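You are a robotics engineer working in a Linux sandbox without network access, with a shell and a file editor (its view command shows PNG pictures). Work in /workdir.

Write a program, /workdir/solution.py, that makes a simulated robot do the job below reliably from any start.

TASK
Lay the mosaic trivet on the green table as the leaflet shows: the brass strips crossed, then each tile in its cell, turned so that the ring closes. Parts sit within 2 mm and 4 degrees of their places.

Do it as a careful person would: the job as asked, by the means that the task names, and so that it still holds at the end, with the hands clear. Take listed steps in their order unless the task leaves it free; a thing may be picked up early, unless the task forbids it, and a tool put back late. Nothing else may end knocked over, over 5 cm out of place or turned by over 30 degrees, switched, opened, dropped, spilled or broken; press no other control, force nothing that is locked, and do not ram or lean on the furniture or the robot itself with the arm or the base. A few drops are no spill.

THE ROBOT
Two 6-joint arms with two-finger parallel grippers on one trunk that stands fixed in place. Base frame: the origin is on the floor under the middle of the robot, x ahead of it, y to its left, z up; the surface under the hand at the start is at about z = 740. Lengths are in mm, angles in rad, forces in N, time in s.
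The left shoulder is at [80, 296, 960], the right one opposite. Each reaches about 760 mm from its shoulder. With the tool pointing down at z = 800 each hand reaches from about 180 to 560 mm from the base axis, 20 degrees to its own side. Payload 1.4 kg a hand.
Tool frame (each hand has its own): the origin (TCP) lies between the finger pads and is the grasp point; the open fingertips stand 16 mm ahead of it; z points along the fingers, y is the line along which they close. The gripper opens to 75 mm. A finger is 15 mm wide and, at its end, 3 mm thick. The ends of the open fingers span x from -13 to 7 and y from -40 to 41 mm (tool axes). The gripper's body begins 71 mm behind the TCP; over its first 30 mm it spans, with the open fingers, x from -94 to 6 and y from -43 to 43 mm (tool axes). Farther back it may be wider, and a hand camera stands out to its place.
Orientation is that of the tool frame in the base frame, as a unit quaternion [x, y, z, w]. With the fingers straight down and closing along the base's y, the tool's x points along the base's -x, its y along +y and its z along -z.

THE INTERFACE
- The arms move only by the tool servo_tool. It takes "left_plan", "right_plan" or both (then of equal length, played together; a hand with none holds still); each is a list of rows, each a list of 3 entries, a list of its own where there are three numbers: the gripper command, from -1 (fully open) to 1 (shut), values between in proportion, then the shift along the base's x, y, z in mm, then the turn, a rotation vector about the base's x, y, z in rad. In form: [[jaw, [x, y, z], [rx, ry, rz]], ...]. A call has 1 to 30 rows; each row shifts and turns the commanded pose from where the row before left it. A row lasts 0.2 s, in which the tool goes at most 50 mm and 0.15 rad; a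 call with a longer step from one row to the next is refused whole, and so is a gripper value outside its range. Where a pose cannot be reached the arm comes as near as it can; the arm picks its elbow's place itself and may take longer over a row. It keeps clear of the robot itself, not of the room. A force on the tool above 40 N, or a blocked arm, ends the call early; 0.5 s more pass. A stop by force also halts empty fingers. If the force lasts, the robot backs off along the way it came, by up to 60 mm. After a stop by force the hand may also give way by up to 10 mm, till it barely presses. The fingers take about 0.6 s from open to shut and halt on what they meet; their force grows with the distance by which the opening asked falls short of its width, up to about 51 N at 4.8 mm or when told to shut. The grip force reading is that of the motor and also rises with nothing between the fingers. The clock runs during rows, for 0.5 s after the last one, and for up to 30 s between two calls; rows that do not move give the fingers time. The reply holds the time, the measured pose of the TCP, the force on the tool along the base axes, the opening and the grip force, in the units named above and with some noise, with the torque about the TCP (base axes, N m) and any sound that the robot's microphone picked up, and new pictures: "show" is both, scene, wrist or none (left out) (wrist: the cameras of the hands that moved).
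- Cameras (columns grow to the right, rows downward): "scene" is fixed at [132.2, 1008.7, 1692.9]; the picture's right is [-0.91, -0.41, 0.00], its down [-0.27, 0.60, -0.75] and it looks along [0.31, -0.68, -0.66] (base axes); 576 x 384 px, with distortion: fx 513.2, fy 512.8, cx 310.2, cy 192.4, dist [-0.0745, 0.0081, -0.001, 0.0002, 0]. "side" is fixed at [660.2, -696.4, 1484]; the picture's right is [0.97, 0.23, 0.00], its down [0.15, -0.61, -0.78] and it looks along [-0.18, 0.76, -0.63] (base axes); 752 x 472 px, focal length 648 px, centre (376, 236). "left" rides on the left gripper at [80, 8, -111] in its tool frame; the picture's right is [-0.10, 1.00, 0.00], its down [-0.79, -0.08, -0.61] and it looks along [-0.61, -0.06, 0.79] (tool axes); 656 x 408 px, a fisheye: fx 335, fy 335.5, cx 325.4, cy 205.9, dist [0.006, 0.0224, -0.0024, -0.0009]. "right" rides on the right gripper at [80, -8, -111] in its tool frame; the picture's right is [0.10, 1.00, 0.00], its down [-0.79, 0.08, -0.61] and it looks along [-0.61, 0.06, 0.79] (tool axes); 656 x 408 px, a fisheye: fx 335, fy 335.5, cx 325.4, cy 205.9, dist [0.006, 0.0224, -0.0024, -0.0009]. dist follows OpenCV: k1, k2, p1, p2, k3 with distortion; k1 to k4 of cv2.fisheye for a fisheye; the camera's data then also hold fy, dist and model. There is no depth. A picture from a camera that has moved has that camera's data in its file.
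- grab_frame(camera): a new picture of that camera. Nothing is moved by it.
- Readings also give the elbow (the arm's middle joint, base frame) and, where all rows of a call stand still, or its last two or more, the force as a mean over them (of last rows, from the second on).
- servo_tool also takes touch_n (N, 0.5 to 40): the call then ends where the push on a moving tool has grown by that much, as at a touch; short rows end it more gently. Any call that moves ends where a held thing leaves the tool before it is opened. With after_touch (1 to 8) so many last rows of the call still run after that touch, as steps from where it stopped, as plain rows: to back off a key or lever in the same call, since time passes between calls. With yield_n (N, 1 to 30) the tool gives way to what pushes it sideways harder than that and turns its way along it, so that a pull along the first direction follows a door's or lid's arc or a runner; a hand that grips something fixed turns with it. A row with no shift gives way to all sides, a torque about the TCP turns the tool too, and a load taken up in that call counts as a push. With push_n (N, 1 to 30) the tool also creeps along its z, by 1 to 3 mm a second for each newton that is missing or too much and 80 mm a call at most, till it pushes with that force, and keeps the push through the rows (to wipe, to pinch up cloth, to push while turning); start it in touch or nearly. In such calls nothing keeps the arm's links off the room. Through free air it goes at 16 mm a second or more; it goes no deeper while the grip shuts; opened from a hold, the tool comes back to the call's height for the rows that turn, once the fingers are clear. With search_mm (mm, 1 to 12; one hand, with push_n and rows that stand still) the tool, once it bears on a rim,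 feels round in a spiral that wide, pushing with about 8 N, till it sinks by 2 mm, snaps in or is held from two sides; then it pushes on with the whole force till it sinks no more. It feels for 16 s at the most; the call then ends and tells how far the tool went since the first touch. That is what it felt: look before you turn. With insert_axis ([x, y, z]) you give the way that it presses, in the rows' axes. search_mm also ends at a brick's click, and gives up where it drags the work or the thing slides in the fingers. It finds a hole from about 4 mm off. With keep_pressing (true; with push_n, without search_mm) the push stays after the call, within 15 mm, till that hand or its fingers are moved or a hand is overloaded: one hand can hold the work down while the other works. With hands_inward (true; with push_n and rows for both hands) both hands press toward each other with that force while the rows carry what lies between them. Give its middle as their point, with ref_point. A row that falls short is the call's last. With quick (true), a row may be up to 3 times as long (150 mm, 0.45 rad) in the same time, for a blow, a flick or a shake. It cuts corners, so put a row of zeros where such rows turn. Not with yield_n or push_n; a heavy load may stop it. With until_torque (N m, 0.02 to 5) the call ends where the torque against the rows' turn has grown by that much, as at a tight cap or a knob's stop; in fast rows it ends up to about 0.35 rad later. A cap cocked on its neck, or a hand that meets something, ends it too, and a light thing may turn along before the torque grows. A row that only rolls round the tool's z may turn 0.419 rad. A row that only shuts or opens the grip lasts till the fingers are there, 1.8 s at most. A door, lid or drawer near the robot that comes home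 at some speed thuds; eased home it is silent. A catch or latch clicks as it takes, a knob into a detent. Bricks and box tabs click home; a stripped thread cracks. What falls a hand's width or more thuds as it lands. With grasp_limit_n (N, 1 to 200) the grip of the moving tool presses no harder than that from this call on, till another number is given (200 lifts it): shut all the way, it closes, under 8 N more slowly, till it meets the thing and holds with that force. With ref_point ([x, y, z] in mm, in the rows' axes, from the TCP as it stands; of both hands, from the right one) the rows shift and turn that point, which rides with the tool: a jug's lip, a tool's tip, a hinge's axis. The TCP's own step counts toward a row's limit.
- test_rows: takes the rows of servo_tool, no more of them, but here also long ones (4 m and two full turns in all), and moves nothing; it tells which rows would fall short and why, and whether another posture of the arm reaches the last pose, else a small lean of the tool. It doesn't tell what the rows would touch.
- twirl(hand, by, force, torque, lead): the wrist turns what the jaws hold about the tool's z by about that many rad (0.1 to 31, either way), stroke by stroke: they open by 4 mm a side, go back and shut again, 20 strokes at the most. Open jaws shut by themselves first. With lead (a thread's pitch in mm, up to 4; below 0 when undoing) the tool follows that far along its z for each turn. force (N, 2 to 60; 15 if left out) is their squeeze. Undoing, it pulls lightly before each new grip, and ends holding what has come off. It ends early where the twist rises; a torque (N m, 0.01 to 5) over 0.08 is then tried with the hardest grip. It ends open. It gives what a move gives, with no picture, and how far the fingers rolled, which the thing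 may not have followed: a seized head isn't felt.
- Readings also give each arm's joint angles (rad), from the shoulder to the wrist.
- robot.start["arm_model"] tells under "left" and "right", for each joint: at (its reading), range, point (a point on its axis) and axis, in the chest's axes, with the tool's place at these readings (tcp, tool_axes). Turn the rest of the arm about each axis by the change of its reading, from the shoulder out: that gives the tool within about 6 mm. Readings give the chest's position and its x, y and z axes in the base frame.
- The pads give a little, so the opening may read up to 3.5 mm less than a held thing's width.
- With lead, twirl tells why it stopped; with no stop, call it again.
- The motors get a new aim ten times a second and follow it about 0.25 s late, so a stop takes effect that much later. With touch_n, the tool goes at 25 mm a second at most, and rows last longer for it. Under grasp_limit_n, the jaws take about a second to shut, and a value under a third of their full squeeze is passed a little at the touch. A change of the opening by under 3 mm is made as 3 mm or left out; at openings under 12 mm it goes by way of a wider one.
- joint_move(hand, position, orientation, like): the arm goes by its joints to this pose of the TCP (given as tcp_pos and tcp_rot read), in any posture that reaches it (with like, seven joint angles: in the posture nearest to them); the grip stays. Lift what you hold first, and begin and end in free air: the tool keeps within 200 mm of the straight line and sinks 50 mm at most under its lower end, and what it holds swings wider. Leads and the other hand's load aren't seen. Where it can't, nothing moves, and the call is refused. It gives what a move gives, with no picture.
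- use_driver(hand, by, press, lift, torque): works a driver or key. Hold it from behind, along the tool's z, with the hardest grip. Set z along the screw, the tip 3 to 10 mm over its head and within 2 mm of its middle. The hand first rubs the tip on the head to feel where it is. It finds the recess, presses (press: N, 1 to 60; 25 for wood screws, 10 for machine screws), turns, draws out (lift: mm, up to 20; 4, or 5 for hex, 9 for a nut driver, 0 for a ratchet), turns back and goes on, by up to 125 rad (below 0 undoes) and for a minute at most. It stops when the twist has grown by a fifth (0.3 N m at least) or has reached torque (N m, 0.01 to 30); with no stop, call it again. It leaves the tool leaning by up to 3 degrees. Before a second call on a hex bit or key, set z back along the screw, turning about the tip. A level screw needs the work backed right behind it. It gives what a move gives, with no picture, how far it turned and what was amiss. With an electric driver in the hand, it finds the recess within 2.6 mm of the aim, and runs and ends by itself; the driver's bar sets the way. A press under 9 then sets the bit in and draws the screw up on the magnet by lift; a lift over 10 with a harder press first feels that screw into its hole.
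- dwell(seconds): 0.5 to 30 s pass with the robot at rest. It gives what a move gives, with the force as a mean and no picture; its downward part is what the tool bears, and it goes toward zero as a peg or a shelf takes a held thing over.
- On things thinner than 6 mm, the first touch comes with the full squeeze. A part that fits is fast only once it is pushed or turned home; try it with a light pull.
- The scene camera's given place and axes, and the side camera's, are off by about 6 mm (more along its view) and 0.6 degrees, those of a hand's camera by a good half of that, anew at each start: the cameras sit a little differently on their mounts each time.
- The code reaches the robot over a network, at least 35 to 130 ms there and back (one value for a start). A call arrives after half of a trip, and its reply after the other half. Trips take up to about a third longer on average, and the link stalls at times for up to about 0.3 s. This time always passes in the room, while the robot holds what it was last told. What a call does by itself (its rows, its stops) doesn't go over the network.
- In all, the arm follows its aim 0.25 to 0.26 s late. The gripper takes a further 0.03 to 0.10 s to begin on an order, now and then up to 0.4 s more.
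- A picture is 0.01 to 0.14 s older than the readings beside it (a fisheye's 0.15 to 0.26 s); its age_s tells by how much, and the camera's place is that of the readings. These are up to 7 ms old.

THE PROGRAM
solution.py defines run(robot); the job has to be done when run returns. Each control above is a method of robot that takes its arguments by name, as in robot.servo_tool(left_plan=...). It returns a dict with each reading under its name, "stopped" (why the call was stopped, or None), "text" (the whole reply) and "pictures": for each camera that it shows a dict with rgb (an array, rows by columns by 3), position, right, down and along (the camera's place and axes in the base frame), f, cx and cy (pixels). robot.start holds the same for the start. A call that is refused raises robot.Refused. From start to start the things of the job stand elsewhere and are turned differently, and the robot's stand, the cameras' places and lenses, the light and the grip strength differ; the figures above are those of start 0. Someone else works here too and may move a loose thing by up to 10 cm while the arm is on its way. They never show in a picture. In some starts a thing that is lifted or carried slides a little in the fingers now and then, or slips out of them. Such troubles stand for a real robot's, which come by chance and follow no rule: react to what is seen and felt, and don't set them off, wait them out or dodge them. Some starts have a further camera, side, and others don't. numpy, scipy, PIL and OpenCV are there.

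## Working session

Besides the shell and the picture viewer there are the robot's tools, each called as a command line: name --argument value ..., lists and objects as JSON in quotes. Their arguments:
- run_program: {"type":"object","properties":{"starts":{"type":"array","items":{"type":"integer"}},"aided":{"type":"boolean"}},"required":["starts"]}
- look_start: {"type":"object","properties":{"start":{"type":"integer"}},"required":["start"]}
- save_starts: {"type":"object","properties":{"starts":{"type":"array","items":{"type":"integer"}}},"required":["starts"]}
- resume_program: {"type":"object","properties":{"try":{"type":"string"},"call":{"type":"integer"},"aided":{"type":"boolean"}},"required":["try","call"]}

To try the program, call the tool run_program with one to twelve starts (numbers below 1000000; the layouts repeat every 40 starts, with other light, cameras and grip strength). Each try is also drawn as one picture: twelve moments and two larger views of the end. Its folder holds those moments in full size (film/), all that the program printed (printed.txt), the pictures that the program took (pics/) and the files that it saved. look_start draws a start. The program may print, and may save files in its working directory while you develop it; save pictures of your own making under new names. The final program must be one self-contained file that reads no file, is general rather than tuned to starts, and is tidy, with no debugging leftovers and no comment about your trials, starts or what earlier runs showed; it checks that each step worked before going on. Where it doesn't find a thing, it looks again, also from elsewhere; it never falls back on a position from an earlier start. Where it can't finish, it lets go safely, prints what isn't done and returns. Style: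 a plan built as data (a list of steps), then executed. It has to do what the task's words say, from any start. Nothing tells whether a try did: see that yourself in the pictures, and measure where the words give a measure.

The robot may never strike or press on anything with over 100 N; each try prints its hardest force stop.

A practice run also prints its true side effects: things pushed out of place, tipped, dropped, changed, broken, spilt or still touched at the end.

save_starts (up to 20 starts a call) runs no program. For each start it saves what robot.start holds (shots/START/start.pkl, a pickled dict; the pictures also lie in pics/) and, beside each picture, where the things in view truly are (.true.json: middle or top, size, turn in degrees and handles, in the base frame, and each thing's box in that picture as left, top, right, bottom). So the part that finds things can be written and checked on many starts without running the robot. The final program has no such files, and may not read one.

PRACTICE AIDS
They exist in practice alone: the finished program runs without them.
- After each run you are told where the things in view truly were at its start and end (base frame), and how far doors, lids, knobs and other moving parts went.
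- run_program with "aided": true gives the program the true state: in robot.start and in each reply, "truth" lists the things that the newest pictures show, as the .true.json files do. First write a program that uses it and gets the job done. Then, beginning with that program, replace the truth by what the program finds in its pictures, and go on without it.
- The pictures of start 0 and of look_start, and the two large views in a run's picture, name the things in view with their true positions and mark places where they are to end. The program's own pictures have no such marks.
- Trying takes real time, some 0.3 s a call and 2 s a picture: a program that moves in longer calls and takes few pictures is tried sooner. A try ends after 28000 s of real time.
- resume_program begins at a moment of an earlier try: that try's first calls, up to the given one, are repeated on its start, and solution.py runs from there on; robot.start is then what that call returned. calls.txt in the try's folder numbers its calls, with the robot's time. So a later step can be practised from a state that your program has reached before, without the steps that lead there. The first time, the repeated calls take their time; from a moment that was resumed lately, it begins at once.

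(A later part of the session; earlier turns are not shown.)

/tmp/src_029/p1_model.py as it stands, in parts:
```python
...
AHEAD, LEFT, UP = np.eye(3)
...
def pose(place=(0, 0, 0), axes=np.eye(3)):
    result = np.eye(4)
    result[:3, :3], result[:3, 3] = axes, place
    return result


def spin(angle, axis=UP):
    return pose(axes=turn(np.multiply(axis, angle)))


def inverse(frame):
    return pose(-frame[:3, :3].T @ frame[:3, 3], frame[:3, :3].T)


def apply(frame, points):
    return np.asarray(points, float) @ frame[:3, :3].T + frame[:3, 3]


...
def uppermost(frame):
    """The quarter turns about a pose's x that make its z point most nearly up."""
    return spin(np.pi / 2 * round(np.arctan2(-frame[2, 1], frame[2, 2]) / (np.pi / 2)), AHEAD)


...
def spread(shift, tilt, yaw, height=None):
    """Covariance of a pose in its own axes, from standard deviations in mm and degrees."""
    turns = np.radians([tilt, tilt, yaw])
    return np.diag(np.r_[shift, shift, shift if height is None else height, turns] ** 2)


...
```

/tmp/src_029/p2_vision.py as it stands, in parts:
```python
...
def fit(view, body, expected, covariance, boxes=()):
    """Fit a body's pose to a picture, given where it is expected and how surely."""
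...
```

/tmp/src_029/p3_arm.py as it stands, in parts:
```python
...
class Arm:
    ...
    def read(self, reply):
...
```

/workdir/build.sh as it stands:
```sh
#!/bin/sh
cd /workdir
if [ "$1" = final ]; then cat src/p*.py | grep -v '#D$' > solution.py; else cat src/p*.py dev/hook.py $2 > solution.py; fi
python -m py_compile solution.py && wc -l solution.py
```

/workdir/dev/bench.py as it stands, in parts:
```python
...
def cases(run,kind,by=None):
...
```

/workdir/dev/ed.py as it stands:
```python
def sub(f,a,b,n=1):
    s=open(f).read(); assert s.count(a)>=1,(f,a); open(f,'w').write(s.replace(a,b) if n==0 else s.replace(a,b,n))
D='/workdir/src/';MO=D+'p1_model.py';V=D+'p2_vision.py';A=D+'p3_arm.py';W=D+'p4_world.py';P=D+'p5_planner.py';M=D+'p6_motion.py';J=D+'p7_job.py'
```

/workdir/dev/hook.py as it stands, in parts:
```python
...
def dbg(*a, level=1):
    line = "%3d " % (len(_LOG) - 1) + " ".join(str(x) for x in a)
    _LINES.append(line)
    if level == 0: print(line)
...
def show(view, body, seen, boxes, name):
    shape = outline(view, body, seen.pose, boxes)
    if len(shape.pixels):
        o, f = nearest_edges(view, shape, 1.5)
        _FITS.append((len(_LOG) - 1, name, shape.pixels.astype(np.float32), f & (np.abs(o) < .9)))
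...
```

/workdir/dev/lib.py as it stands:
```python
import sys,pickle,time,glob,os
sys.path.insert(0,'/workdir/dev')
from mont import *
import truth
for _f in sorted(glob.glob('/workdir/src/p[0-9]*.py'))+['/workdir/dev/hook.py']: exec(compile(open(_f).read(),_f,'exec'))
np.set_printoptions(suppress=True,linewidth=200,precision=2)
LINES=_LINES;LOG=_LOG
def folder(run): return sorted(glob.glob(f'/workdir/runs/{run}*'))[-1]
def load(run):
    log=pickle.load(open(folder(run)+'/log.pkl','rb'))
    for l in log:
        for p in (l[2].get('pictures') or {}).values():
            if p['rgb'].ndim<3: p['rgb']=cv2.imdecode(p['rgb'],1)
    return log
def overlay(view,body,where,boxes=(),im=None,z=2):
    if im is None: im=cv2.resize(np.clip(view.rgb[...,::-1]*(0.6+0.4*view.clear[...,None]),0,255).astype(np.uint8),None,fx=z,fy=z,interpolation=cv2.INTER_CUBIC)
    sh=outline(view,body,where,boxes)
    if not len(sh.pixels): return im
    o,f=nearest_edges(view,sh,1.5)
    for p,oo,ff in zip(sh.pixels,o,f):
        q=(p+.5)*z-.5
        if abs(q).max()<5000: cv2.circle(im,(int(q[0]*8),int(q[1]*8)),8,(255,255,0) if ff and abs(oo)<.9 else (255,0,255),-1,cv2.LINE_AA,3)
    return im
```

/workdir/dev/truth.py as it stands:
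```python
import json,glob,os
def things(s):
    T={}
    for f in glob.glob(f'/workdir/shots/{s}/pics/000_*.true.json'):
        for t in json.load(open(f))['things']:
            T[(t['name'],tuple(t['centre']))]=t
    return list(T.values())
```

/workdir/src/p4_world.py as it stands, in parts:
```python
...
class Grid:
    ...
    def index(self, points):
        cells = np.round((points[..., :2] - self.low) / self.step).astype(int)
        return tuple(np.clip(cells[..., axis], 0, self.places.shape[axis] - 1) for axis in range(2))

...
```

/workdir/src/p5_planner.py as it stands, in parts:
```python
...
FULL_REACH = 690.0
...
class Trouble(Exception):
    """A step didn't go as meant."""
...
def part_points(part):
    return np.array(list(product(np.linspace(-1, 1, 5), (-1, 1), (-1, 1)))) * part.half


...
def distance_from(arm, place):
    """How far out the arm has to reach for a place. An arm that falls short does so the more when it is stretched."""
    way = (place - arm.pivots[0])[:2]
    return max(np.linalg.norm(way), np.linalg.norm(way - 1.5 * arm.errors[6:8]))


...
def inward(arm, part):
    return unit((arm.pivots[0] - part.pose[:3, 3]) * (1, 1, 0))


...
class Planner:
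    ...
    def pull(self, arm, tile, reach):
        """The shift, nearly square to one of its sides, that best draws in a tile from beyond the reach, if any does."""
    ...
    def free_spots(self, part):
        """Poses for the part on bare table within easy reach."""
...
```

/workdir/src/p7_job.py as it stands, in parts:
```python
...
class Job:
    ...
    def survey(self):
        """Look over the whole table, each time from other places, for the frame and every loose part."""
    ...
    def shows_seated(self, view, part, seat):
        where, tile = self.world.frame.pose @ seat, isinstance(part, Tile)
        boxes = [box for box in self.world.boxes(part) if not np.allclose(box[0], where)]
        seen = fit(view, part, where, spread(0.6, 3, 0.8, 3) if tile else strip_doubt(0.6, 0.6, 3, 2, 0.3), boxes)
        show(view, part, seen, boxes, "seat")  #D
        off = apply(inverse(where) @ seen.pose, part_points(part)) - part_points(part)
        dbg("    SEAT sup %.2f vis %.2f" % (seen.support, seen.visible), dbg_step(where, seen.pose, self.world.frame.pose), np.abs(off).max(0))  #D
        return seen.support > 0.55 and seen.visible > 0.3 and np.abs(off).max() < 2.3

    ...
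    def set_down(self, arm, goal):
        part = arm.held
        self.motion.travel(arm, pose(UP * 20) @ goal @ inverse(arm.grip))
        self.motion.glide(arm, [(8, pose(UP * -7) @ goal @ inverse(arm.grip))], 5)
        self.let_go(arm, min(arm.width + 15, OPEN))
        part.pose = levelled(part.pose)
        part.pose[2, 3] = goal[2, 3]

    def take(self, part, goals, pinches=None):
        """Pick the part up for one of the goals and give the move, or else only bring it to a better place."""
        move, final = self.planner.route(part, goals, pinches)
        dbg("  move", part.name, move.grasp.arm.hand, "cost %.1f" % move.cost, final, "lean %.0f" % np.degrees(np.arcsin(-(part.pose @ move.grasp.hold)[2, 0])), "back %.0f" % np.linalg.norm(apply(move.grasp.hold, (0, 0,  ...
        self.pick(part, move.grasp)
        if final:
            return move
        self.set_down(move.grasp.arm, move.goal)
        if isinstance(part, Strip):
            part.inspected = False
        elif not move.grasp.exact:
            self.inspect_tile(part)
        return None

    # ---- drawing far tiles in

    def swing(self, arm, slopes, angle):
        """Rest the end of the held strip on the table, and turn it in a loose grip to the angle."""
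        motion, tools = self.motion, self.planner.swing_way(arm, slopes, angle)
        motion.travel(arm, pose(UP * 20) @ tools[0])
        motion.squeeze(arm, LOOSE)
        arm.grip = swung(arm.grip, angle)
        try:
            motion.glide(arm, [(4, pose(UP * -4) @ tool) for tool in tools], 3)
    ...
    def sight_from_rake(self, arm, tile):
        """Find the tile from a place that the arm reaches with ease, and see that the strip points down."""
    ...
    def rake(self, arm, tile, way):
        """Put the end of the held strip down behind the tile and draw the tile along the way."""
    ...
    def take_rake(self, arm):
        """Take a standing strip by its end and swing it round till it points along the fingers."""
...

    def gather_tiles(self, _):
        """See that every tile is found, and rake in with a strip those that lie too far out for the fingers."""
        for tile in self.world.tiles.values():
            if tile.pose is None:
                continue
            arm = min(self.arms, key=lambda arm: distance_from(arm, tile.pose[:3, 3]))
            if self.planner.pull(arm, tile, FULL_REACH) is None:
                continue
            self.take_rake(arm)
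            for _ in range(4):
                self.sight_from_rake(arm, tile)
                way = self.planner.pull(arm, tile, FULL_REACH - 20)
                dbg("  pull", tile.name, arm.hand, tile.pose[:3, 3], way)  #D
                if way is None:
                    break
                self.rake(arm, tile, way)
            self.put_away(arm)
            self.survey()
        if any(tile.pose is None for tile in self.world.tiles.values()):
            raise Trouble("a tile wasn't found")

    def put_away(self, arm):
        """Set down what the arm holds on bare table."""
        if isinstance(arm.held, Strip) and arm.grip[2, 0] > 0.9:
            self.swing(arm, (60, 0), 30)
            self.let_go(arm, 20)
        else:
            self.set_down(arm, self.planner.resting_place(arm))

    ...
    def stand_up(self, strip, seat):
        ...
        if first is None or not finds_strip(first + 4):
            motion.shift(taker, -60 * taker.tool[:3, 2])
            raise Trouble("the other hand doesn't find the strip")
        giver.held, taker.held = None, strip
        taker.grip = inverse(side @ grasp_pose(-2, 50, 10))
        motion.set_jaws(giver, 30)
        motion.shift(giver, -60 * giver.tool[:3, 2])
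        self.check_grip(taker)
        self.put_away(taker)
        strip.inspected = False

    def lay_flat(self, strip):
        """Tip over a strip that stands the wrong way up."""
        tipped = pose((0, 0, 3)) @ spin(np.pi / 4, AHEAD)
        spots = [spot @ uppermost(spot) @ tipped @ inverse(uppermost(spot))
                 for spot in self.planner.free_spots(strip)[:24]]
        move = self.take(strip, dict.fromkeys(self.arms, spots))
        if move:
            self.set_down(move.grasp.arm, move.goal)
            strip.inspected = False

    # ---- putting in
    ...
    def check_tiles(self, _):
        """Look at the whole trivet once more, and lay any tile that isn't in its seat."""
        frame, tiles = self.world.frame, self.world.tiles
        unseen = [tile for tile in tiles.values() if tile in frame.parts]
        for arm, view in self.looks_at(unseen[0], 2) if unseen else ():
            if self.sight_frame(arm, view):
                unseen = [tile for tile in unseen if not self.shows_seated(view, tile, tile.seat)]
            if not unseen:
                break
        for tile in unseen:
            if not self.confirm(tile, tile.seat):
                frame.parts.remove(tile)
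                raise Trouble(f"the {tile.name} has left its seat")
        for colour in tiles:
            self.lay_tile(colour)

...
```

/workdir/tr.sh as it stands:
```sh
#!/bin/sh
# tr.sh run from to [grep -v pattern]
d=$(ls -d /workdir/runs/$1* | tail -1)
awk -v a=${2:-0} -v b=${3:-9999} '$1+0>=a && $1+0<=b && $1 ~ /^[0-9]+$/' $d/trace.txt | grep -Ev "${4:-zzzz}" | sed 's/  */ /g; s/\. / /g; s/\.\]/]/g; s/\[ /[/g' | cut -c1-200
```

run_program --starts '[26,15,6,4]'

```text
start 26: the program ran to its end; ended at 1399 s after 500 calls; force stops 0; side effects: none; picture: runs/029_start26/film.png
truly, at the start (base frame, mm): brass strip middle [481.0, -185.0, 753.0], turned 0.0 degrees; brass strip middle [259.0, -72.0, 745.0], turned 74.0 degrees; brass strip middle [481.0, -257.0, 753.0], turned 0.0 degrees; brass strip middle [480.0, -293.0, 753.0], turned 0.0 degrees; blue mosaic tile middle [647.0, -163.0, 746.0], turned -96.0 degrees; orange mosaic tile middle [517.0, 240.0, 746.0], turned 0.0 degrees; green mosaic tile middle [410.0, 215.0, 746.0], turned 6.0 degrees; red mosaic tile middle [647.0, -297.0, 746.0], turned -28.0 degrees; black mosaic tile middle [544.0, 315.0, 746.0], turned 33.0 degrees; teal mosaic tile middle [752.0, 282.0, 746.0], turned -175.0 degrees; yellow mosaic tile middle [657.0, -56.0, 746.0], turned 154.0 degrees; purple mosaic tile middle [636.0, 172.0, 746.0], turned -160.0 degrees; brown mosaic tile middle [327.0, 145.0, 746.0], turned 110.0 degrees; amber carafe middle [420.0, -380.0, 774.0], turned -90.0 degrees; walnut ring middle [460.0, -504.0, 745.0], turned -86.0 degrees; grounds glass middle [515.0, -380.0, 774.0], turned -90.0 degrees
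truly, at the end (base frame, mm): brass strip middle [507.0, 10.0, 757.0], turned 90.0 degrees; brass strip middle [453.0, 10.0, 757.0], turned 90.0 degrees; brass strip middle [480.0, 37.0, 757.0], turned 0.0 degrees; brass strip middle [480.0, -18.0, 757.0], turned 0.0 degrees; blue mosaic tile middle [534.0, 65.0, 758.0], turned -90.0 degrees; orange mosaic tile middle [535.0, 9.0, 758.0], turned -90.0 degrees; green mosaic tile middle [534.0, -45.0, 758.0], turned -90.0 degrees; red mosaic tile middle [480.0, 64.0, 758.0], turned -90.0 degrees; black mosaic tile middle [480.0, 10.0, 758.0], turned 0.0 degrees; teal mosaic tile middle [480.0, -45.0, 758.0], turned -90.0 degrees; yellow mosaic tile middle [426.0, 65.0, 758.0], turned -90.0 degrees; purple mosaic tile middle [426.0, 10.0, 758.0], turned -90.0 degrees; brown mosaic tile middle [426.0, -45.0, 758.0], turned -90.0 degrees; amber carafe middle [420.0, -380.0, 774.0], turned -90.0 degrees; walnut ring middle [460.0, -504.0, 745.0], turned -86.0 degrees; grounds glass middle [515.0, -380.0, 774.0], turned -90.0 degrees
purple tile: the purple tile isn't where it was
The trivet is laid.
calls 501 pictures 146 cpu 245

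start 15: the program ran to its end; ended at 1783 s after 621 calls; force stops 0; side effects: none; picture: runs/029_start15/film.png
truly, at the start (base frame, mm): brass strip middle [523.0, -222.0, 753.0], turned 12.0 degrees; brass strip middle [349.0, -49.0, 745.0], turned 135.0 degrees; brass strip middle [538.0, -292.0, 753.0], turned 12.0 degrees; brass strip middle [546.0, -327.0, 753.0], turned 12.0 degrees; blue mosaic tile middle [684.0, -241.0, 746.0], turned 148.0 degrees; orange mosaic tile middle [761.0, 191.0, 746.0], turned -76.0 degrees; green mosaic tile middle [413.0, 172.0, 746.0], turned 3.0 degrees; red mosaic tile middle [559.0, -403.0, 746.0], turned -72.0 degrees; black mosaic tile middle [371.0, 94.0, 746.0], turned 76.0 degrees; teal mosaic tile middle [671.0, 200.0, 746.0], turned 62.0 degrees; yellow mosaic tile middle [678.0, -403.0, 746.0], turned -164.0 degrees; purple mosaic tile middle [680.0, 43.0, 746.0], turned 11.0 degrees; brown mosaic tile middle [531.0, 46.0, 746.0], turned 162.0 degrees; amber carafe middle [470.0, -480.0, 774.0], turned -90.0 degrees; walnut ring middle [510.0, -604.0, 745.0], turned -86.0 degrees; grounds glass middle [565.0, -480.0, 774.0], turned -90.0 degrees
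truly, at the end (base frame, mm): brass strip middle [557.0, -90.0, 757.0], turned 90.0 degrees; brass strip middle [503.0, -90.0, 757.0], turned 90.0 degrees; brass strip middle [530.0, -63.0, 757.0], turned 0.0 degrees; brass strip middle [530.0, -118.0, 757.0], turned 0.0 degrees; blue mosaic tile middle [584.0, -35.0, 758.0], turned -90.0 degrees; orange mosaic tile middle [585.0, -91.0, 758.0], turned -90.0 degrees; green mosaic tile middle [584.0, -145.0, 758.0], turned -90.0 degrees; red mosaic tile middle [530.0, -35.0, 758.0], turned -90.0 degrees; black mosaic tile middle [530.0, -90.0, 758.0], turned -180.0 degrees; teal mosaic tile middle [530.0, -144.0, 758.0], turned -90.0 degrees; yellow mosaic tile middle [477.0, -35.0, 758.0], turned -90.0 degrees; purple mosaic tile middle [477.0, -91.0, 758.0], turned -90.0 degrees; brown mosaic tile middle [476.0, -145.0, 758.0], turned -90.0 degrees; amber carafe middle [470.0, -480.0, 774.0], turned -90.0 degrees; strip holder middle [536.0, -274.0, 747.0], turned -78.0 degrees; grounds glass middle [565.0, -480.0, 774.0], turned -90.0 degrees
 79 STOPPED stopped in row 19 (left hand): the held thing left the tool; the commanded pose is now the measured one
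all tiles within reach: stopped in row 19 (left hand): the held thing left the tool; the commanded pose is now the measured one
teal tile: the hand doesn't get to its place
teal tile: the teal tile isn't where it was
brown tile: the brown tile isn't in its seat
brown tile: the hand doesn't get to its place
The trivet is laid.
calls 622 pictures 211 cpu 363

start 6: the program ran to its end; ended at 1334 s after 484 calls; force stops 0; side effects: none; picture: runs/029_start6/film.png
truly, at the start (base frame, mm): brass strip middle [478.0, -158.0, 745.0], turned -8.0 degrees; brass strip middle [492.0, -235.0, 753.0], turned -1.0 degrees; brass strip middle [491.0, -271.0, 753.0], turned -1.0 degrees; brass strip middle [491.0, -307.0, 753.0], turned -1.0 degrees; blue mosaic tile middle [699.0, -256.0, 746.0], turned 0.0 degrees; orange mosaic tile middle [784.0, 232.0, 746.0], turned -141.0 degrees; green mosaic tile middle [368.0, -62.0, 746.0], turned 79.0 degrees; red mosaic tile middle [713.0, -353.0, 746.0], turned 6.0 degrees; black mosaic tile middle [462.0, 99.0, 746.0], turned 140.0 degrees; teal mosaic tile middle [363.0, 198.0, 746.0], turned 0.0 degrees; yellow mosaic tile middle [623.0, -214.0, 746.0], turned 161.0 degrees; purple mosaic tile middle [518.0, 246.0, 746.0], turned -165.0 degrees; brown mosaic tile middle [583.0, 121.0, 746.0], turned -23.0 degrees; amber carafe middle [470.0, -430.0, 774.0], turned -90.0 degrees; walnut ring middle [510.0, -554.0, 745.0], turned -86.0 degrees; grounds glass middle [565.0, -430.0, 774.0], turned -90.0 degrees
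truly, at the end (base frame, mm): brass strip middle [503.0, -40.0, 757.0], turned -90.0 degrees; brass strip middle [557.0, -40.0, 757.0], turned 90.0 degrees; brass strip middle [530.0, -13.0, 757.0], turned 0.0 degrees; brass strip middle [530.0, -68.0, 757.0], turned 0.0 degrees; blue mosaic tile middle [584.0, 14.0, 758.0], turned -89.0 degrees; orange mosaic tile middle [584.0, -41.0, 758.0], turned -90.0 degrees; green mosaic tile middle [585.0, -95.0, 758.0], turned -90.0 degrees; red mosaic tile middle [529.0, 14.0, 758.0], turned -90.0 degrees; black mosaic tile middle [530.0, -40.0, 758.0], turned 90.0 degrees; teal mosaic tile middle [530.0, -95.0, 758.0], turned -90.0 degrees; yellow mosaic tile middle [475.0, 14.0, 758.0], turned -90.0 degrees; purple mosaic tile middle [476.0, -40.0, 758.0], turned -90.0 degrees; brown mosaic tile middle [476.0, -95.0, 758.0], turned -90.0 degrees; amber carafe middle [470.0, -430.0, 774.0], turned -90.0 degrees; strip holder middle [502.0, -249.0, 747.0], turned -91.0 degrees; grounds glass middle [565.0, -430.0, 774.0], turned -90.0 degrees
The trivet is laid.
calls 485 pictures 130 cpu 231

start 4: the program ran to its end; ended at 1156 s after 435 calls; force stops 0; side effects: none; picture: runs/029_start4/film.png
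truly, at the start (base frame, mm): brass strip middle [370.0, -107.0, 745.0], turned 122.0 degrees; brass strip middle [560.0, -161.0, 753.0], turned -6.0 degrees; brass strip middle [556.0, -197.0, 753.0], turned -6.0 degrees; brass strip middle [553.0, -233.0, 753.0], turned -6.0 degrees; blue mosaic tile middle [686.0, -259.0, 746.0], turned 173.0 degrees; orange mosaic tile middle [646.0, 215.0, 746.0], turned -171.0 degrees; green mosaic tile middle [393.0, 43.0, 746.0], turned 95.0 degrees; red mosaic tile middle [434.0, -292.0, 746.0], turned 159.0 degrees; black mosaic tile middle [520.0, 160.0, 746.0], turned -44.0 degrees; teal mosaic tile middle [422.0, 156.0, 746.0], turned 100.0 degrees; yellow mosaic tile middle [706.0, -130.0, 746.0], turned 69.0 degrees; purple mosaic tile middle [629.0, 333.0, 746.0], turned 119.0 degrees; brown mosaic tile middle [501.0, 250.0, 746.0], turned 18.0 degrees; amber carafe middle [470.0, -380.0, 774.0], turned -90.0 degrees; walnut ring middle [510.0, -504.0, 745.0], turned -86.0 degrees; trivet frame middle [555.0, 10.0, 751.0], turned -90.0 degrees
truly, at the end (base frame, mm): brass strip middle [557.0, 10.0, 757.0], turned 90.0 degrees; brass strip middle [503.0, 10.0, 757.0], turned 90.0 degrees; brass strip middle [530.0, 37.0, 757.0], turned 0.0 degrees; brass strip middle [530.0, -17.0, 757.0], turned 0.0 degrees; blue mosaic tile middle [584.0, 64.0, 758.0], turned -90.0 degrees; orange mosaic tile middle [585.0, 10.0, 758.0], turned -90.0 degrees; green mosaic tile middle [584.0, -45.0, 758.0], turned -90.0 degrees; red mosaic tile middle [530.0, 64.0, 758.0], turned -90.0 degrees; black mosaic tile middle [530.0, 10.0, 758.0], turned 0.0 degrees; teal mosaic tile middle [530.0, -45.0, 758.0], turned -90.0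 degrees; yellow mosaic tile middle [476.0, 64.0, 758.0], turned -90.0 degrees; purple mosaic tile middle [476.0, 9.0, 758.0], turned -90.0 degrees; brown mosaic tile middle [475.0, -44.0, 758.0], turned -90.0 degrees; amber carafe middle [470.0, -380.0, 774.0], turned -90.0 degrees; walnut ring middle [510.0, -504.0, 745.0], turned -86.0 degrees; grounds glass middle [565.0, -380.0, 774.0], turned -90.0 degrees
The trivet is laid.
calls 436 pictures 109 cpu 199
```

```bash
cd /workdir; ls runs/029_start15; grep -E "STEP|TROUBLE|move |pull " runs/029_start15/trace.txt | cut -c1-150 | sed 's/  */ /g' | head -70
```

```text
calls.txt
film
film.png
fitargs.pkl
fits.pkl
log.pkl
pics
printed.txt
solution.py
trace.txt
 0 STEP all tiles within reach
 19 move brass strip left cost 3.9 False lean 10 back 14 twist 0 from [347. -47.] to [ 305. -120.]
 38 move brass strip left cost 1.8 True lean 35 back 66 twist 0 from [ 305. -122.] to [ 305. -180.]
 56 pull orange tile left [766.5 196.8 744.9] [-59.3 -9.1 0. ]
 63 pull orange tile left [732.5 183.8 746.8] [-58.9 -11.6 0. ]
 69 pull orange tile left [704.7 174.2 745.6] [-59.9 3.5 0. ]
 78 pull orange tile left [696.5 174.1 746.9] None
 79 TROUBLE stopped in row 19 (left hand): the held thing left the tool; the commanded pose is now the measured one
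 98 STEP lower strip near the handle
101 move brass strip right cost 2.2 True lean 28 back 8 twist 0 from [ 522. -222.] to [558. -90.]
124 STEP lower strip far from the handle
126 move brass strip right cost 10.0 True lean 10 back 14 twist 0 from [337. -56.] to [504. -89.]
148 STEP upper strip on the left
150 move brass strip right cost 3.7 True lean 10 back 14 twist 0 from [ 540. -293.] to [530. -61.]
175 STEP upper strip on the right
177 move brass strip right cost 3.5 True lean 10 back 14 twist 0 from [ 547. -328.] to [ 530. -116.]
206 STEP black tile
206 move black tile right cost 7.2 True lean 20 back 0 twist 0 from [371. 95.] to [531. -88.]
228 STEP purple tile
228 move purple tile left cost 19.0 False lean 46 back 13 twist 12 from [683. 45.] to [375. 60.]
244 move purple tile right cost 7.3 True lean 10 back 0 twist 0 from [372. 57.] to [476. -89.]
263 STEP teal tile
263 move teal tile left cost 18.0 False lean 46 back 7 twist 24 from [650. 210.] to [375. 60.]
274 TROUBLE the hand doesn't get to its place
293 move teal tile left cost 18.1 False lean 35 back 0 twist 0 from [654. 207.] to [340. 60.]
309 move teal tile right cost 7.1 True lean 10 back 0 twist 0 from [340. 64.] to [ 533. -144.]
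314 TROUBLE the teal tile isn't where it was
333 move teal tile right cost 7.1 True lean 10 back 0 twist 0 from [315. -15.] to [ 533. -144.]
353 STEP red tile
353 move red tile right cost 10.7 False lean 27 back 0 twist 0 from [ 561. -403.] to [ 340. -180.]
368 move red tile right cost 7.8 True lean 28 back 0 twist 0 from [ 340. -182.] to [532. -35.]
387 STEP orange tile
387 move orange tile left cost 12.2 False lean 46 back 0 twist 0 from [698. 177.] to [375. 60.]
400 move orange tile right cost 7.5 True lean 28 back 0 twist 0 from [379. 58.] to [585. -89.]
423 STEP brown tile
423 move brown tile left cost 11.8 False lean 20 back 0 twist 0 from [533. 49.] to [375. 60.]
439 move brown tile right cost 9.7 True lean 10 back 0 twist 0 from [376. 60.] to [ 478. -143.]
465 TROUBLE the brown tile isn't in its seat
483 move brown tile right cost 12.1 True lean 22 back 0 twist 0 from [ 482. -154.] to [ 478. -144.]
496 TROUBLE the hand doesn't get to its place
521 STEP yellow tile
521 move yellow tile right cost 19.5 False lean 46 back 7 twist 24 from [ 680. -405.] to [340. -60.]
538 move yellow tile right cost 9.6 True lean 11 back 0 twist 0 from [344. -51.] to [478. -35.]
558 STEP green tile
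558 move green tile right cost 11.1 True lean 35 back 0 twist 0 from [413. 174.] to [ 585. -143.]
581 STEP blue tile
581 move blue tile right cost 15.2 False lean 41 back 0 twist 0 from [ 686. -243.] to [340. -60.]
595 move blue tile right cost 10.7 True lean 28 back 0 twist 0 from [345. -61.] to [585. -35.]
614 STEP every tile in its seat
```

```bash
cd /workdir; ./tr.sh 029_start15 263 275 'zzz'; ./tr.sh 029_start15 439 521 'strip\?|errors|tiles|strips|frame sup|glide'; cd dev; python - <<'E'
from lib import *
L=load('029_start15')
for i in range(76,82):
    n,k,r=L[i]
    print(i,len(k.get('left_plan',[])),round(r['time'],1),np.round(r['left_tcp_pos']),r['left_width'],r['text'][:150])
E
```

```text
263 frame sup 0.76 vis 0.73 chi 3.1
263 SEAT sup 0.88 vis 0.84 [0.4 -0 0.1] [-1 -0.4 -0.6] [0.7 0.4 0.7]
263 STEP teal tile
263 move teal tile left cost 18.0 False lean 46 back 7 twist 24 from [650 210] to [375 60]
266 part sup 0.88 vis 1.00 [3.1 -3.3 1.2] [-0.6 -0.1 -0.2]
268 glide [0 0 -17 -7 11 3] [6 -0.3 6.7] [0 -1 1 -0 -0 -0]
268 align [4.3 -4.6 8 0.4]
269 glide [1 -3 -17 1 6 2] [5 -1.1 7.9] [0 -1 10 4 -6 -2]
269 align [3 -4.4 8 0.2]
270 glide [0 -3 -13 -13 10 2] [6.7 -0.8 7.6] [-0 0 17 3 -8 -3]
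270 align [4.5 -5.4 7.9 0.3]
271 glide [-1 -6 -7 -12 8 4] [5.6 -0.2 7.4] [-0 1 20 7 -11 -3]
271 align [4.1 -4.2 7.7 0.4]
272 glide [-1 -11 4 -19 8 3] [5.1 0.2 7.3] [-0 2 21 9 -12 -4]
272 align [4 -3.6 7.5 0.4]
273 glide [1 -11 1 -12 6 2] [4.4 -0.8 7.5] [-0 4 21 13 -14 -4]
273 align [2.7 -3.8 7.7 0.2]
274 glide [-0 -6 -2 -24 6 1] [6.7 -0.8 6.7] [-0 6 21 14 -15 -5]
274 TROUBLE the hand doesn't get to its place
439 move brown tile right cost 9.7 True lean 10 back 0 twist 0 from [376 60] to [478 -143]
443 part sup 0.90 vis 1.00 [5.5 -1.4 -1.2] [-0 -0 0.4]
446 part sup 0.86 vis 1.00 [-1.7 -0 1 ] [-0.7 0.3 0.2]
446 align [-0.1 1.7 -0.2 -0.2]
447 width 48.9
450 held sup 0.80 vis 0.76 [0.1 -0 -2.4] [-0.5 1.5 0.2]
452 align [-1.5 0.8 -3.3 -0.4]
453 went lead [2.8 2.9 4 ] [2.1 2.3 7.9] [4.5 -4.6 0 ] [-1 -1] 48.9
454 went lead [-0.1 0 1.2] [-0.2 -0.1 1.8] [0.8 -0.6 0 ] [-1 -1] 48.9
458 SEAT sup 0.73 vis 0.80 [-0.5 0.7 -1.5] [3.2 -0.7 -0.5] [1.3 0.8 3.2]
461 SEAT sup 0.77 vis 0.68 [-0.2 -0.2 -1.5] [1.7 1.6 0.7] [0.7 0.7 2.9]
463 SEAT sup 0.63 vis 0.96 [1.6 -0.8 -1.6] [0.5 -10.3 0.7] [1.2 3.5 6.4]
465 SEAT sup 0.59 vis 0.80 [-0.9 0.4 -0.2] [5.8 5.3 1.2] [1.8 2 5.1]
465 TROUBLE the brown tile isn't in its seat
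483 frame 8 [532.1 -89.5 752 ] 0.16611334289690502 [48 -0.9 -2.1 -7.7]
483 move brown tile right cost 12.1 True lean 22 back 0 twist 0 from [482 -154] to [478 -144]
487 part sup 0.51 vis 0.78 [-14.3 -8.1 9.7] [0 2.6 -1.8]
490 part sup 0.80 vis 0.71 [2.3 1.1 1.5] [-2 -1.4 -0 ]
490 align [4.1 6.3 5.4 0 ]
491 align [4.3 4.2 5.5 -0.1]
492 align [4.4 4.5 5.4 0.2]
493 align [4.6 4.2 5.2 0.2]
494 align [4.3 4.3 5 -0.1]
495 align [4.8 3.8 4.9 0 ]
496 TROUBLE the hand doesn't get to its place
514 frame 6 [532.7 -89.5 752.3] 0.07580770505934249 [37 0.6 -0.6 0.2]
517 SEAT sup 0.81 vis 0.68 [-0.4 0.5 -2.5] [3.2 0.1 0.7] [1.2 0.7 3.9]
519 SEAT sup 0.67 vis 0.97 [1.7 -0.9 -2.3] [-0.3 -11 0.6] [1.2 3.6 7.3]
521 SEAT sup 0.83 vis 0.80 [-0.7 -0.2 -1.5] [0.2 -0.1 0.1] [0.3 0.7 1.6]
521 STEP yellow tile
521 move yellow tile right cost 19.5 False lean 46 back 7 twist 24 from [680 -405] to [340 -60]
76 9 237.5 [621. 184. 940.] 1.9 time: 237.5
left_tcp_pos: [620.8, 184.1, 939.5]
left_tcp_rot: [0.087, 0.932, -0.031, 0.351]
left_wrist_force: [-2.6, 0.2, -1.2]
left_torque: [0.01, 0.
77 10 240.1 [520. 203. 938.] 1.9 time: 240.1
left_tcp_pos: [519.9, 202.9, 938.3]
left_tcp_rot: [0.094, 0.94, -0.031, 0.327]
left_wrist_force: [1.7, -0.9, -0.9]
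left_mean force: [0.96,
78 1 241.0 [520. 203. 938.] 1.9 time: 241.0
left_tcp_pos: [519.8, 202.9, 938.3]
left_tcp_rot: [0.094, 0.94, -0.031, 0.327]
left_wrist_force: [0.2, -0.8, 0.1]
left_mean force: [0.8, -
79 20 246.8 [ 354. -116.  930.] 0.0 time: 246.8
left_tcp_pos: [354.1, -115.9, 930.5]
left_tcp_rot: [0.457, 0.817, -0.17, 0.306]
left_wrist_force: [-1.3, 1.7, 0.6]
left_torque: [-0.02, -0
80 1 247.8 [ 354. -116.  931.] 14.1 time: 247.8
left_tcp_pos: [354.3, -115.7, 930.7]
left_tcp_rot: [0.456, 0.818, -0.17, 0.307]
left_wrist_force: [-0.6, 0.6, -0.4]
left_mean force: [-0.1
81 12 250.8 [ 353. -116.  928.] 14.1 time: 250.8
left_tcp_pos: [352.8, -116.0, 928.2]
left_tcp_rot: [0.458, 0.818, -0.169, 0.304]
left_wrist_force: [0.0, -0.7, -1.0]
left_torque: [-0.01, 
```

```bash
cd /workdir; ./tr.sh 029_start15 47 80 'strip\?|errors|tiles|strips|frame sup|glide|align'; cat dev/bench.py dev/lib.py; grep -h SEAT runs/029_*/trace.txt runs/022_*/trace.txt | sed 's/  */ /g' | awk '{print}' | wc -l; python dev/pics2.py 029s15:458,461,463,519 c=2
```

```text
 47 width 1.7
 56 held sup 0.76 vis 0.82 [-0.1 -0.5 -3.4] [0 5.1 0.3]
 56 part sup 0.85 vis 1.00 [3 -1.5 -0.3] [-0.5 0.8 0 ]
 56 pull orange tile left [766.5 196.8 744.9] [-59.3 -9.1 0 ]
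 63 held sup 0.78 vis 0.83 [-1.1 -0.3 3.3] [-0 -8.6 -0.9]
 63 part sup 0.85 vis 0.92 [23.5 -10.2 1.9] [0.3 -1.2 3.7]
 63 pull orange tile left [732.5 183.8 746.8] [-58.9 -11.6 0 ]
 69 held sup 0.66 vis 0.98 [-4.3 -0.1 0.9] [-0 -17.4 -1.6]
 69 part sup 0.94 vis 0.84 [30.1 -7.9 -1.2] [-0.1 0.2 -18.9]
 69 pull orange tile left [704.7 174.2 745.6] [-59.9 3.5 0 ]
 78 held sup 0.61 vis 0.84 [-0.3 -0.1 4.7] [0 -3.6 0.1]
 78 part sup 0.38 vis 0.92 [26.4 0.6 0.6] [0.1 -0.1 -8.3]
 78 pull orange tile left [696.5 174.1 746.9] None
 79 STOPPED stopped in row 19 (left hand): the held thing left the tool; the commanded pose is now the measured one
 79 TROUBLE stopped in row 19 (left hand): the held thing left the tool; the commanded pose is now the measured one
from lib import *
def cases(run,kind,by=None):
    log=load(run)
    for a in pickle.load(open(folder(run)+'/fitargs.pkl','rb')):
        if a['kind'][0]!=kind or (by and not any(b in a['by'] for b in by)): continue
        n,h,m,w=a['origin']
        if n is None: continue
        v=View(log[n][2]['pictures'][h],a['eye']);v.mask_hand(m,w)
        if kind=='strip': body=Strip(a['expected'])
        elif kind=='tile': body=Tile(a['kind'][1])
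        else:
            body=Frame()
            for c,s in a['kind'][1]:
                p=Tile(c) if c else Strip(s);p.seat=s;body.parts.append(p)
        yield n,v,body,a
import sys,pickle,time,glob,os
sys.path.insert(0,'/workdir/dev')
from mont import *
import truth
for _f in sorted(glob.glob('/workdir/src/p[0-9]*.py'))+['/workdir/dev/hook.py']: exec(compile(open(_f).read(),_f,'exec'))
np.set_printoptions(suppress=True,linewidth=200,precision=2)
LINES=_LINES;LOG=_LOG
def folder(run): return sorted(glob.glob(f'/workdir/runs/{run}*'))[-1]
def load(run):
    log=pickle.load(open(folder(run)+'/log.pkl','rb'))
    for l in log:
        for p in (l[2].get('pictures') or {}).values():
            if p['rgb'].ndim<3: p['rgb']=cv2.imdecode(p['rgb'],1)
    return log
def overlay(view,body,where,boxes=(),im=None,z=2):
    if im is None: im=cv2.resize(np.clip(view.rgb[...,::-1]*(0.6+0.4*view.clear[...,None]),0,255).astype(np.uint8),None,fx=z,fy=z,interpolation=cv2.INTER_CUBIC)
    sh=outline(view,body,where,boxes)
    if not len(sh.pixels): return im
    o,f=nearest_edges(view,sh,1.5)
    for p,oo,ff in zip(sh.pixels,o,f):
        q=(p+.5)*z-.5
        if abs(q).max()<5000: cv2.circle(im,(int(q[0]*8),int(q[1]*8)),8,(255,255,0) if ff and abs(oo)<.9 else (255,0,255),-1,cv2.LINE_AA,3)
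    return im
162
```

View /workdir/view/a.png

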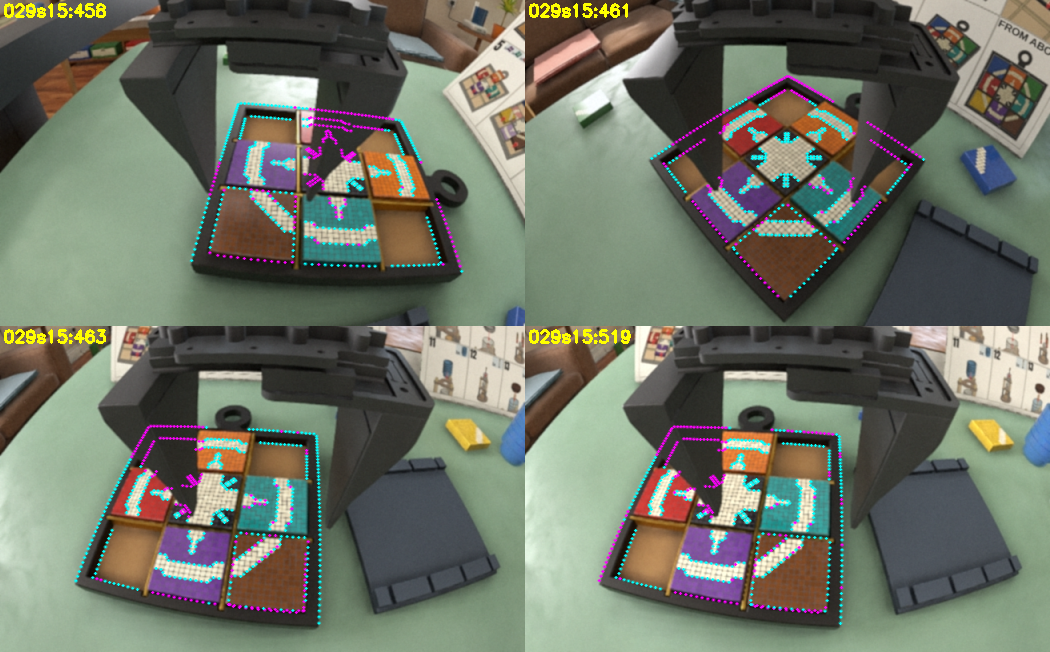

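```bash
cd /workdir/dev; cat > t36.py <<'E'
from bench import *
rows=[]
for run in ('029_start15','029_start26','029_start6','029_start4','022_start7','022_start13','022_start15','022_start26'):
    for n,v,body,a in cases(run,'tile',['shows_seated']):
        w,bx=a['expected'],a['boxes']
        def test(w):
            free=fit(v,body,w,spread(0.6,3,0.8,3),bx); tight=fit(v,body,w,spread(0.5,0.4,0.6,0.4),bx)
            off=lambda f:np.abs(apply(inverse(w)@f.pose,part_points(body))-part_points(body)).max()
            return [free.support,off(free),tight.support,off(tight),tight.visible]
        r=np.random.default_rng(n); d=r.integers(8)*np.pi/4; e=np.array([np.cos(d),np.sin(d),0]); L=25/np.abs(e).max()
        def ride(h): return w@pose(-e*L+e*1.0-UP*6.5)@spin(-h/(2*L),np.cross(UP,e))@pose(e*L+UP*6.5)
        rows.append((run[-2:],n,body.colour,test(w),test(ride(10)),test(ride(5))))
pickle.dump(rows,open('/tmp/seat.pkl','wb'))
A=np.array([r[3:] for r in rows]); print(A.shape)
for r in rows:
    if r[3][1]>1.9 or r[3][0]<.65 or r[3][2]<.62: print(r[:3],np.array(r[3]))
for k in range(3):
    a=A[:,k]; print(k,'old',((a[:,0]>.55)&(a[:,1]<2.3)).mean().round(2),[ (t,m,((a[:,2]>t)&(a[:,3]<1.6)&(a[:,2]>a[:,0]-m)).mean().round(2)) for t in (.55,.65) for m in (.05,.1,.15)])
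E
python t36.py
```

```text
(126, 3, 5)
('15', 225, 'black') [0.73 6.03 0.38 1.   0.86]
('15', 420, 'orange') [0.52 0.6  0.54 0.68 0.84]
('15', 458, 'brown') [0.73 3.22 0.71 0.62 0.8 ]
('15', 461, 'brown') [0.77 2.88 0.75 0.68 0.66]
('15', 463, 'brown') [0.63 6.44 0.68 0.69 0.81]
('15', 465, 'brown') [0.59 5.11 0.78 0.55 0.8 ]
('15', 517, 'brown') [0.81 3.94 0.76 1.05 0.66]
('15', 519, 'brown') [0.67 7.32 0.75 0.81 0.8 ]
('15', 617, 'orange') [0.59 8.4  0.62 0.86 0.8 ]
('15', 617, 'green') [0.87 4.75 0.88 0.77 0.22]
('26', 433, 'yellow') [0.69 5.7  0.7  0.83 0.8 ]
('26', 436, 'yellow') [0.74 5.1  0.71 0.73 0.8 ]
('26', 495, 'red') [0.84 2.02 0.84 0.7  0.55]
('26', 495, 'yellow') [0.81 2.94 0.74 0.49 0.41]
('t6', 358, 'orange') [0.7  1.69 0.54 0.64 0.84]
('t6', 480, 'green') [0.9  1.98 0.94 1.59 0.65]
('t6', 480, 'yellow') [0.57 0.69 0.53 0.42 0.46]
('t6', 480, 'brown') [0.62 3.47 0.78 1.03 0.65]
('t4', 268, 'red') [0.72 4.83 0.71 0.67 0.84]
('t4', 271, 'red') [0.84 2.04 0.74 0.96 0.72]
('t4', 304, 'orange') [0.58 0.82 0.57 0.79 0.84]
('t7', 226, 'red') [0.96 2.08 0.81 1.02 0.84]
('t7', 261, 'orange') [0.26 9.6  0.17 2.45 0.84]
('t7', 264, 'orange') [0.26 8.51 0.16 1.65 0.72]
('t7', 266, 'orange') [0.2  9.32 0.13 1.85 0.82]
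('t7', 268, 'orange') [0.27 7.21 0.25 1.84 0.61]
('t7', 302, 'orange') [0.53 0.92 0.53 0.84 0.84]
('13', 293, 'black') [0.64 0.84 0.65 0.62 0.86]
('15', 269, 'red') [1.   2.   0.86 1.03 0.84]
('15', 354, 'brown') [0.63 2.29 0.63 0.96 0.71]
('26', 299, 'orange') [0.55 1.13 0.6  1.03 0.84]
0 old 0.84 [(0.55, 0.05, np.float64(0.87)), (0.55, 0.1, np.float64(0.9)), (0.55, 0.15, np.float64(0.92)), (0.65, 0.05, np.float64(0.83)), (0.65, 0.1, np.float64(0.85)), (0.65, 0.15, np.float64(0.87))]
1 old 0.0 [(0.55, 0.05, np.float64(0.02)), (0.55, 0.1, np.float64(0.02)), (0.55, 0.15, np.float64(0.04)), (0.65, 0.05, np.float64(0.0)), (0.65, 0.1, np.float64(0.01)), (0.65, 0.15, np.float64(0.01))]
2 old 0.01 [(0.55, 0.05, np.float64(0.06)), (0.55, 0.1, np.float64(0.1)), (0.55, 0.15, np.float64(0.13)), (0.65, 0.05, np.float64(0.05)), (0.65, 0.1, np.float64(0.07)), (0.65, 0.15, np.float64(0.1))]
```

```bash
cd /workdir; python - <<'E'
import pickle,numpy as np
A=np.array([r[3:] for r in pickle.load(open('/tmp/seat.pkl','rb'))])
for k in range(3):
    a=A[:,k]; print(k,[ (((a[:,0]>t)&(a[:,1]<2.3))|((a[:,2]>np.maximum(.66,a[:,0]-.05))&(a[:,3]<2.3))).mean().round(3) for t in (.4,.45,.5,.55)])
E
grep -h SEAT runs/029_*/trace.txt runs/022_*/trace.txt | grep -v "vis 0.8[0-9]" | sed 's/  */ /g' | awk '$4<0.6' | head; PYTHONPATH=dev python - <<'E'
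from ed import *
sub(J,'''        show(view, part, seen, boxes, "seat")  #D
''','''        if tile:
            # A faint outline lets a free fit tilt, so a level fit that is as good counts first.
            level = fit(view, part, where, spread(0.5, 0.4, 0.6, 0.4), boxes)
            seen = level if level.support > max(0.66, seen.support - 0.05) else seen
        show(view, part, seen, boxes, "seat")  #D
''')
sub(J,"return seen.support > 0.55 and seen.visible > 0.3 and np.abs(off).max() < 2.3","return seen.support > 0.5 and seen.visible > 0.3 and np.abs(off).max() < 2.3")
s=open(J).read()
a=s.index("    def gather_tiles(self, _):"); b=s.index("    def put_away(")
s=s[:a]+'''    def draw_in(self, arm, tile):
        """Clear the way in front of a far tile, and rake it in with a strip."""
        way = inward(arm, tile)
        for other in self.world.tiles.values():
            if other is not tile and other.pose is not None and any(
                    np.linalg.norm(other.pose[:3, 3] - tile.pose[:3, 3] - way * run) < 62 for run in (35, 70)):
                self.shift_to(other, self.planner.free_spots(other)[:24])
        self.take_rake(arm)
        for _ in range(2):
            self.sight_from_rake(arm, tile)
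            way = self.planner.pull(arm, tile, FULL_REACH - 20)
            dbg("  pull", tile.name, arm.hand, tile.pose[:3, 3], way)  #D
            if way is None:
                break
            self.rake(arm, tile, way)
        self.put_away(arm)

    def gather_tiles(self, _):
        """See that every tile is found, and that none lies too far out for the fingers."""
        tiles = self.world.tiles.values()
        for _ in range(3):
            pairs = [(min(self.arms, key=lambda arm: distance_from(arm, tile.pose[:3, 3])), tile)
                     for tile in tiles if tile.pose is not None]
            far = [(arm, tile) for arm, tile in pairs if self.planner.pull(arm, tile, FULL_REACH) is not None]
            if not far:
                break
            self.draw_in(*min(far, key=lambda pair: pair[1].pose[0, 3]))
            self.survey()
        if any(tile.pose is None for tile in tiles):
            raise Trouble("a tile wasn't found")

'''+s[b:]
s=s.replace('''    # ---- drawing far tiles in
''','''    def shift_to(self, part, spots):
        """Move the part to one of the spots on the table, or else to one from which it can be taken there."""
        move = self.take(part, dict.fromkeys(self.arms, spots))
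        if move:
            self.set_down(move.grasp.arm, move.goal)

    # ---- drawing far tiles in
''')
s=s.replace('''        spots = [spot @ uppermost(spot) @ tipped @ inverse(uppermost(spot))
                 for spot in self.planner.free_spots(strip)[:24]]
        move = self.take(strip, dict.fromkeys(self.arms, spots))
        if move:
            self.set_down(move.grasp.arm, move.goal)
            strip.inspected = False
''','''        self.shift_to(strip, [spot @ uppermost(spot) @ tipped @ inverse(uppermost(spot))
                              for spot in self.planner.free_spots(strip)[:24]])
''')
s=s.replace('''        part.pose[2, 3] = goal[2, 3]
''','''        part.pose[2, 3] = goal[2, 3]
        if isinstance(part, Strip):
            part.inspected = False
''')
s=s.replace('''        if isinstance(part, Strip):
            part.inspected = False
        elif not move.grasp.exact:
''','''        if isinstance(part, Tile) and not move.grasp.exact:
''')
s=s.replace('''        self.put_away(taker)
        strip.inspected = False
''','''        self.put_away(taker)
''')
s=s.replace('''        unseen = [tile for tile in tiles.values() if tile in frame.parts]
''','''        unseen = [tile for tile in tiles.values() if tile in frame.parts]
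        for tile in unseen:
            tile.pose = frame.pose @ tile.seat
''')
open(J,'w').write(s)
E
./build.sh; cat > sum.sh <<'E'
#!/bin/sh
# sum.sh run: troubles and costly moves
for d in /workdir/runs/$1_*; do echo "== $d"; grep -E "TROUBLE|pull |probe" $d/trace.txt | sed 's/  */ /g' | cut -c1-130; done
E
chmod +x sum.sh
```

```text
0 [np.float64(0.937), np.float64(0.937), np.float64(0.937), np.float64(0.921)]
1 [np.float64(0.0), np.float64(0.0), np.float64(0.0), np.float64(0.0)]
2 [np.float64(0.095), np.float64(0.095), np.float64(0.095), np.float64(0.095)]
480 SEAT sup 0.57 vis 0.45 [-0.3 0. -0.5] [ 0.1 -0.5 0.3] [0.5 0.2 0.7]
264 SEAT sup 0.26 vis 0.74 [ 0.6 -0.6 5.7] [-2.3 4.1 -0.7] [1.4 1.2 8.5]
268 SEAT sup 0.27 vis 0.65 [-1.5 -0.3 5.9] [ 0.7 -2.4 1.2] [2.3 0.9 7.2]
2159 solution.py
```

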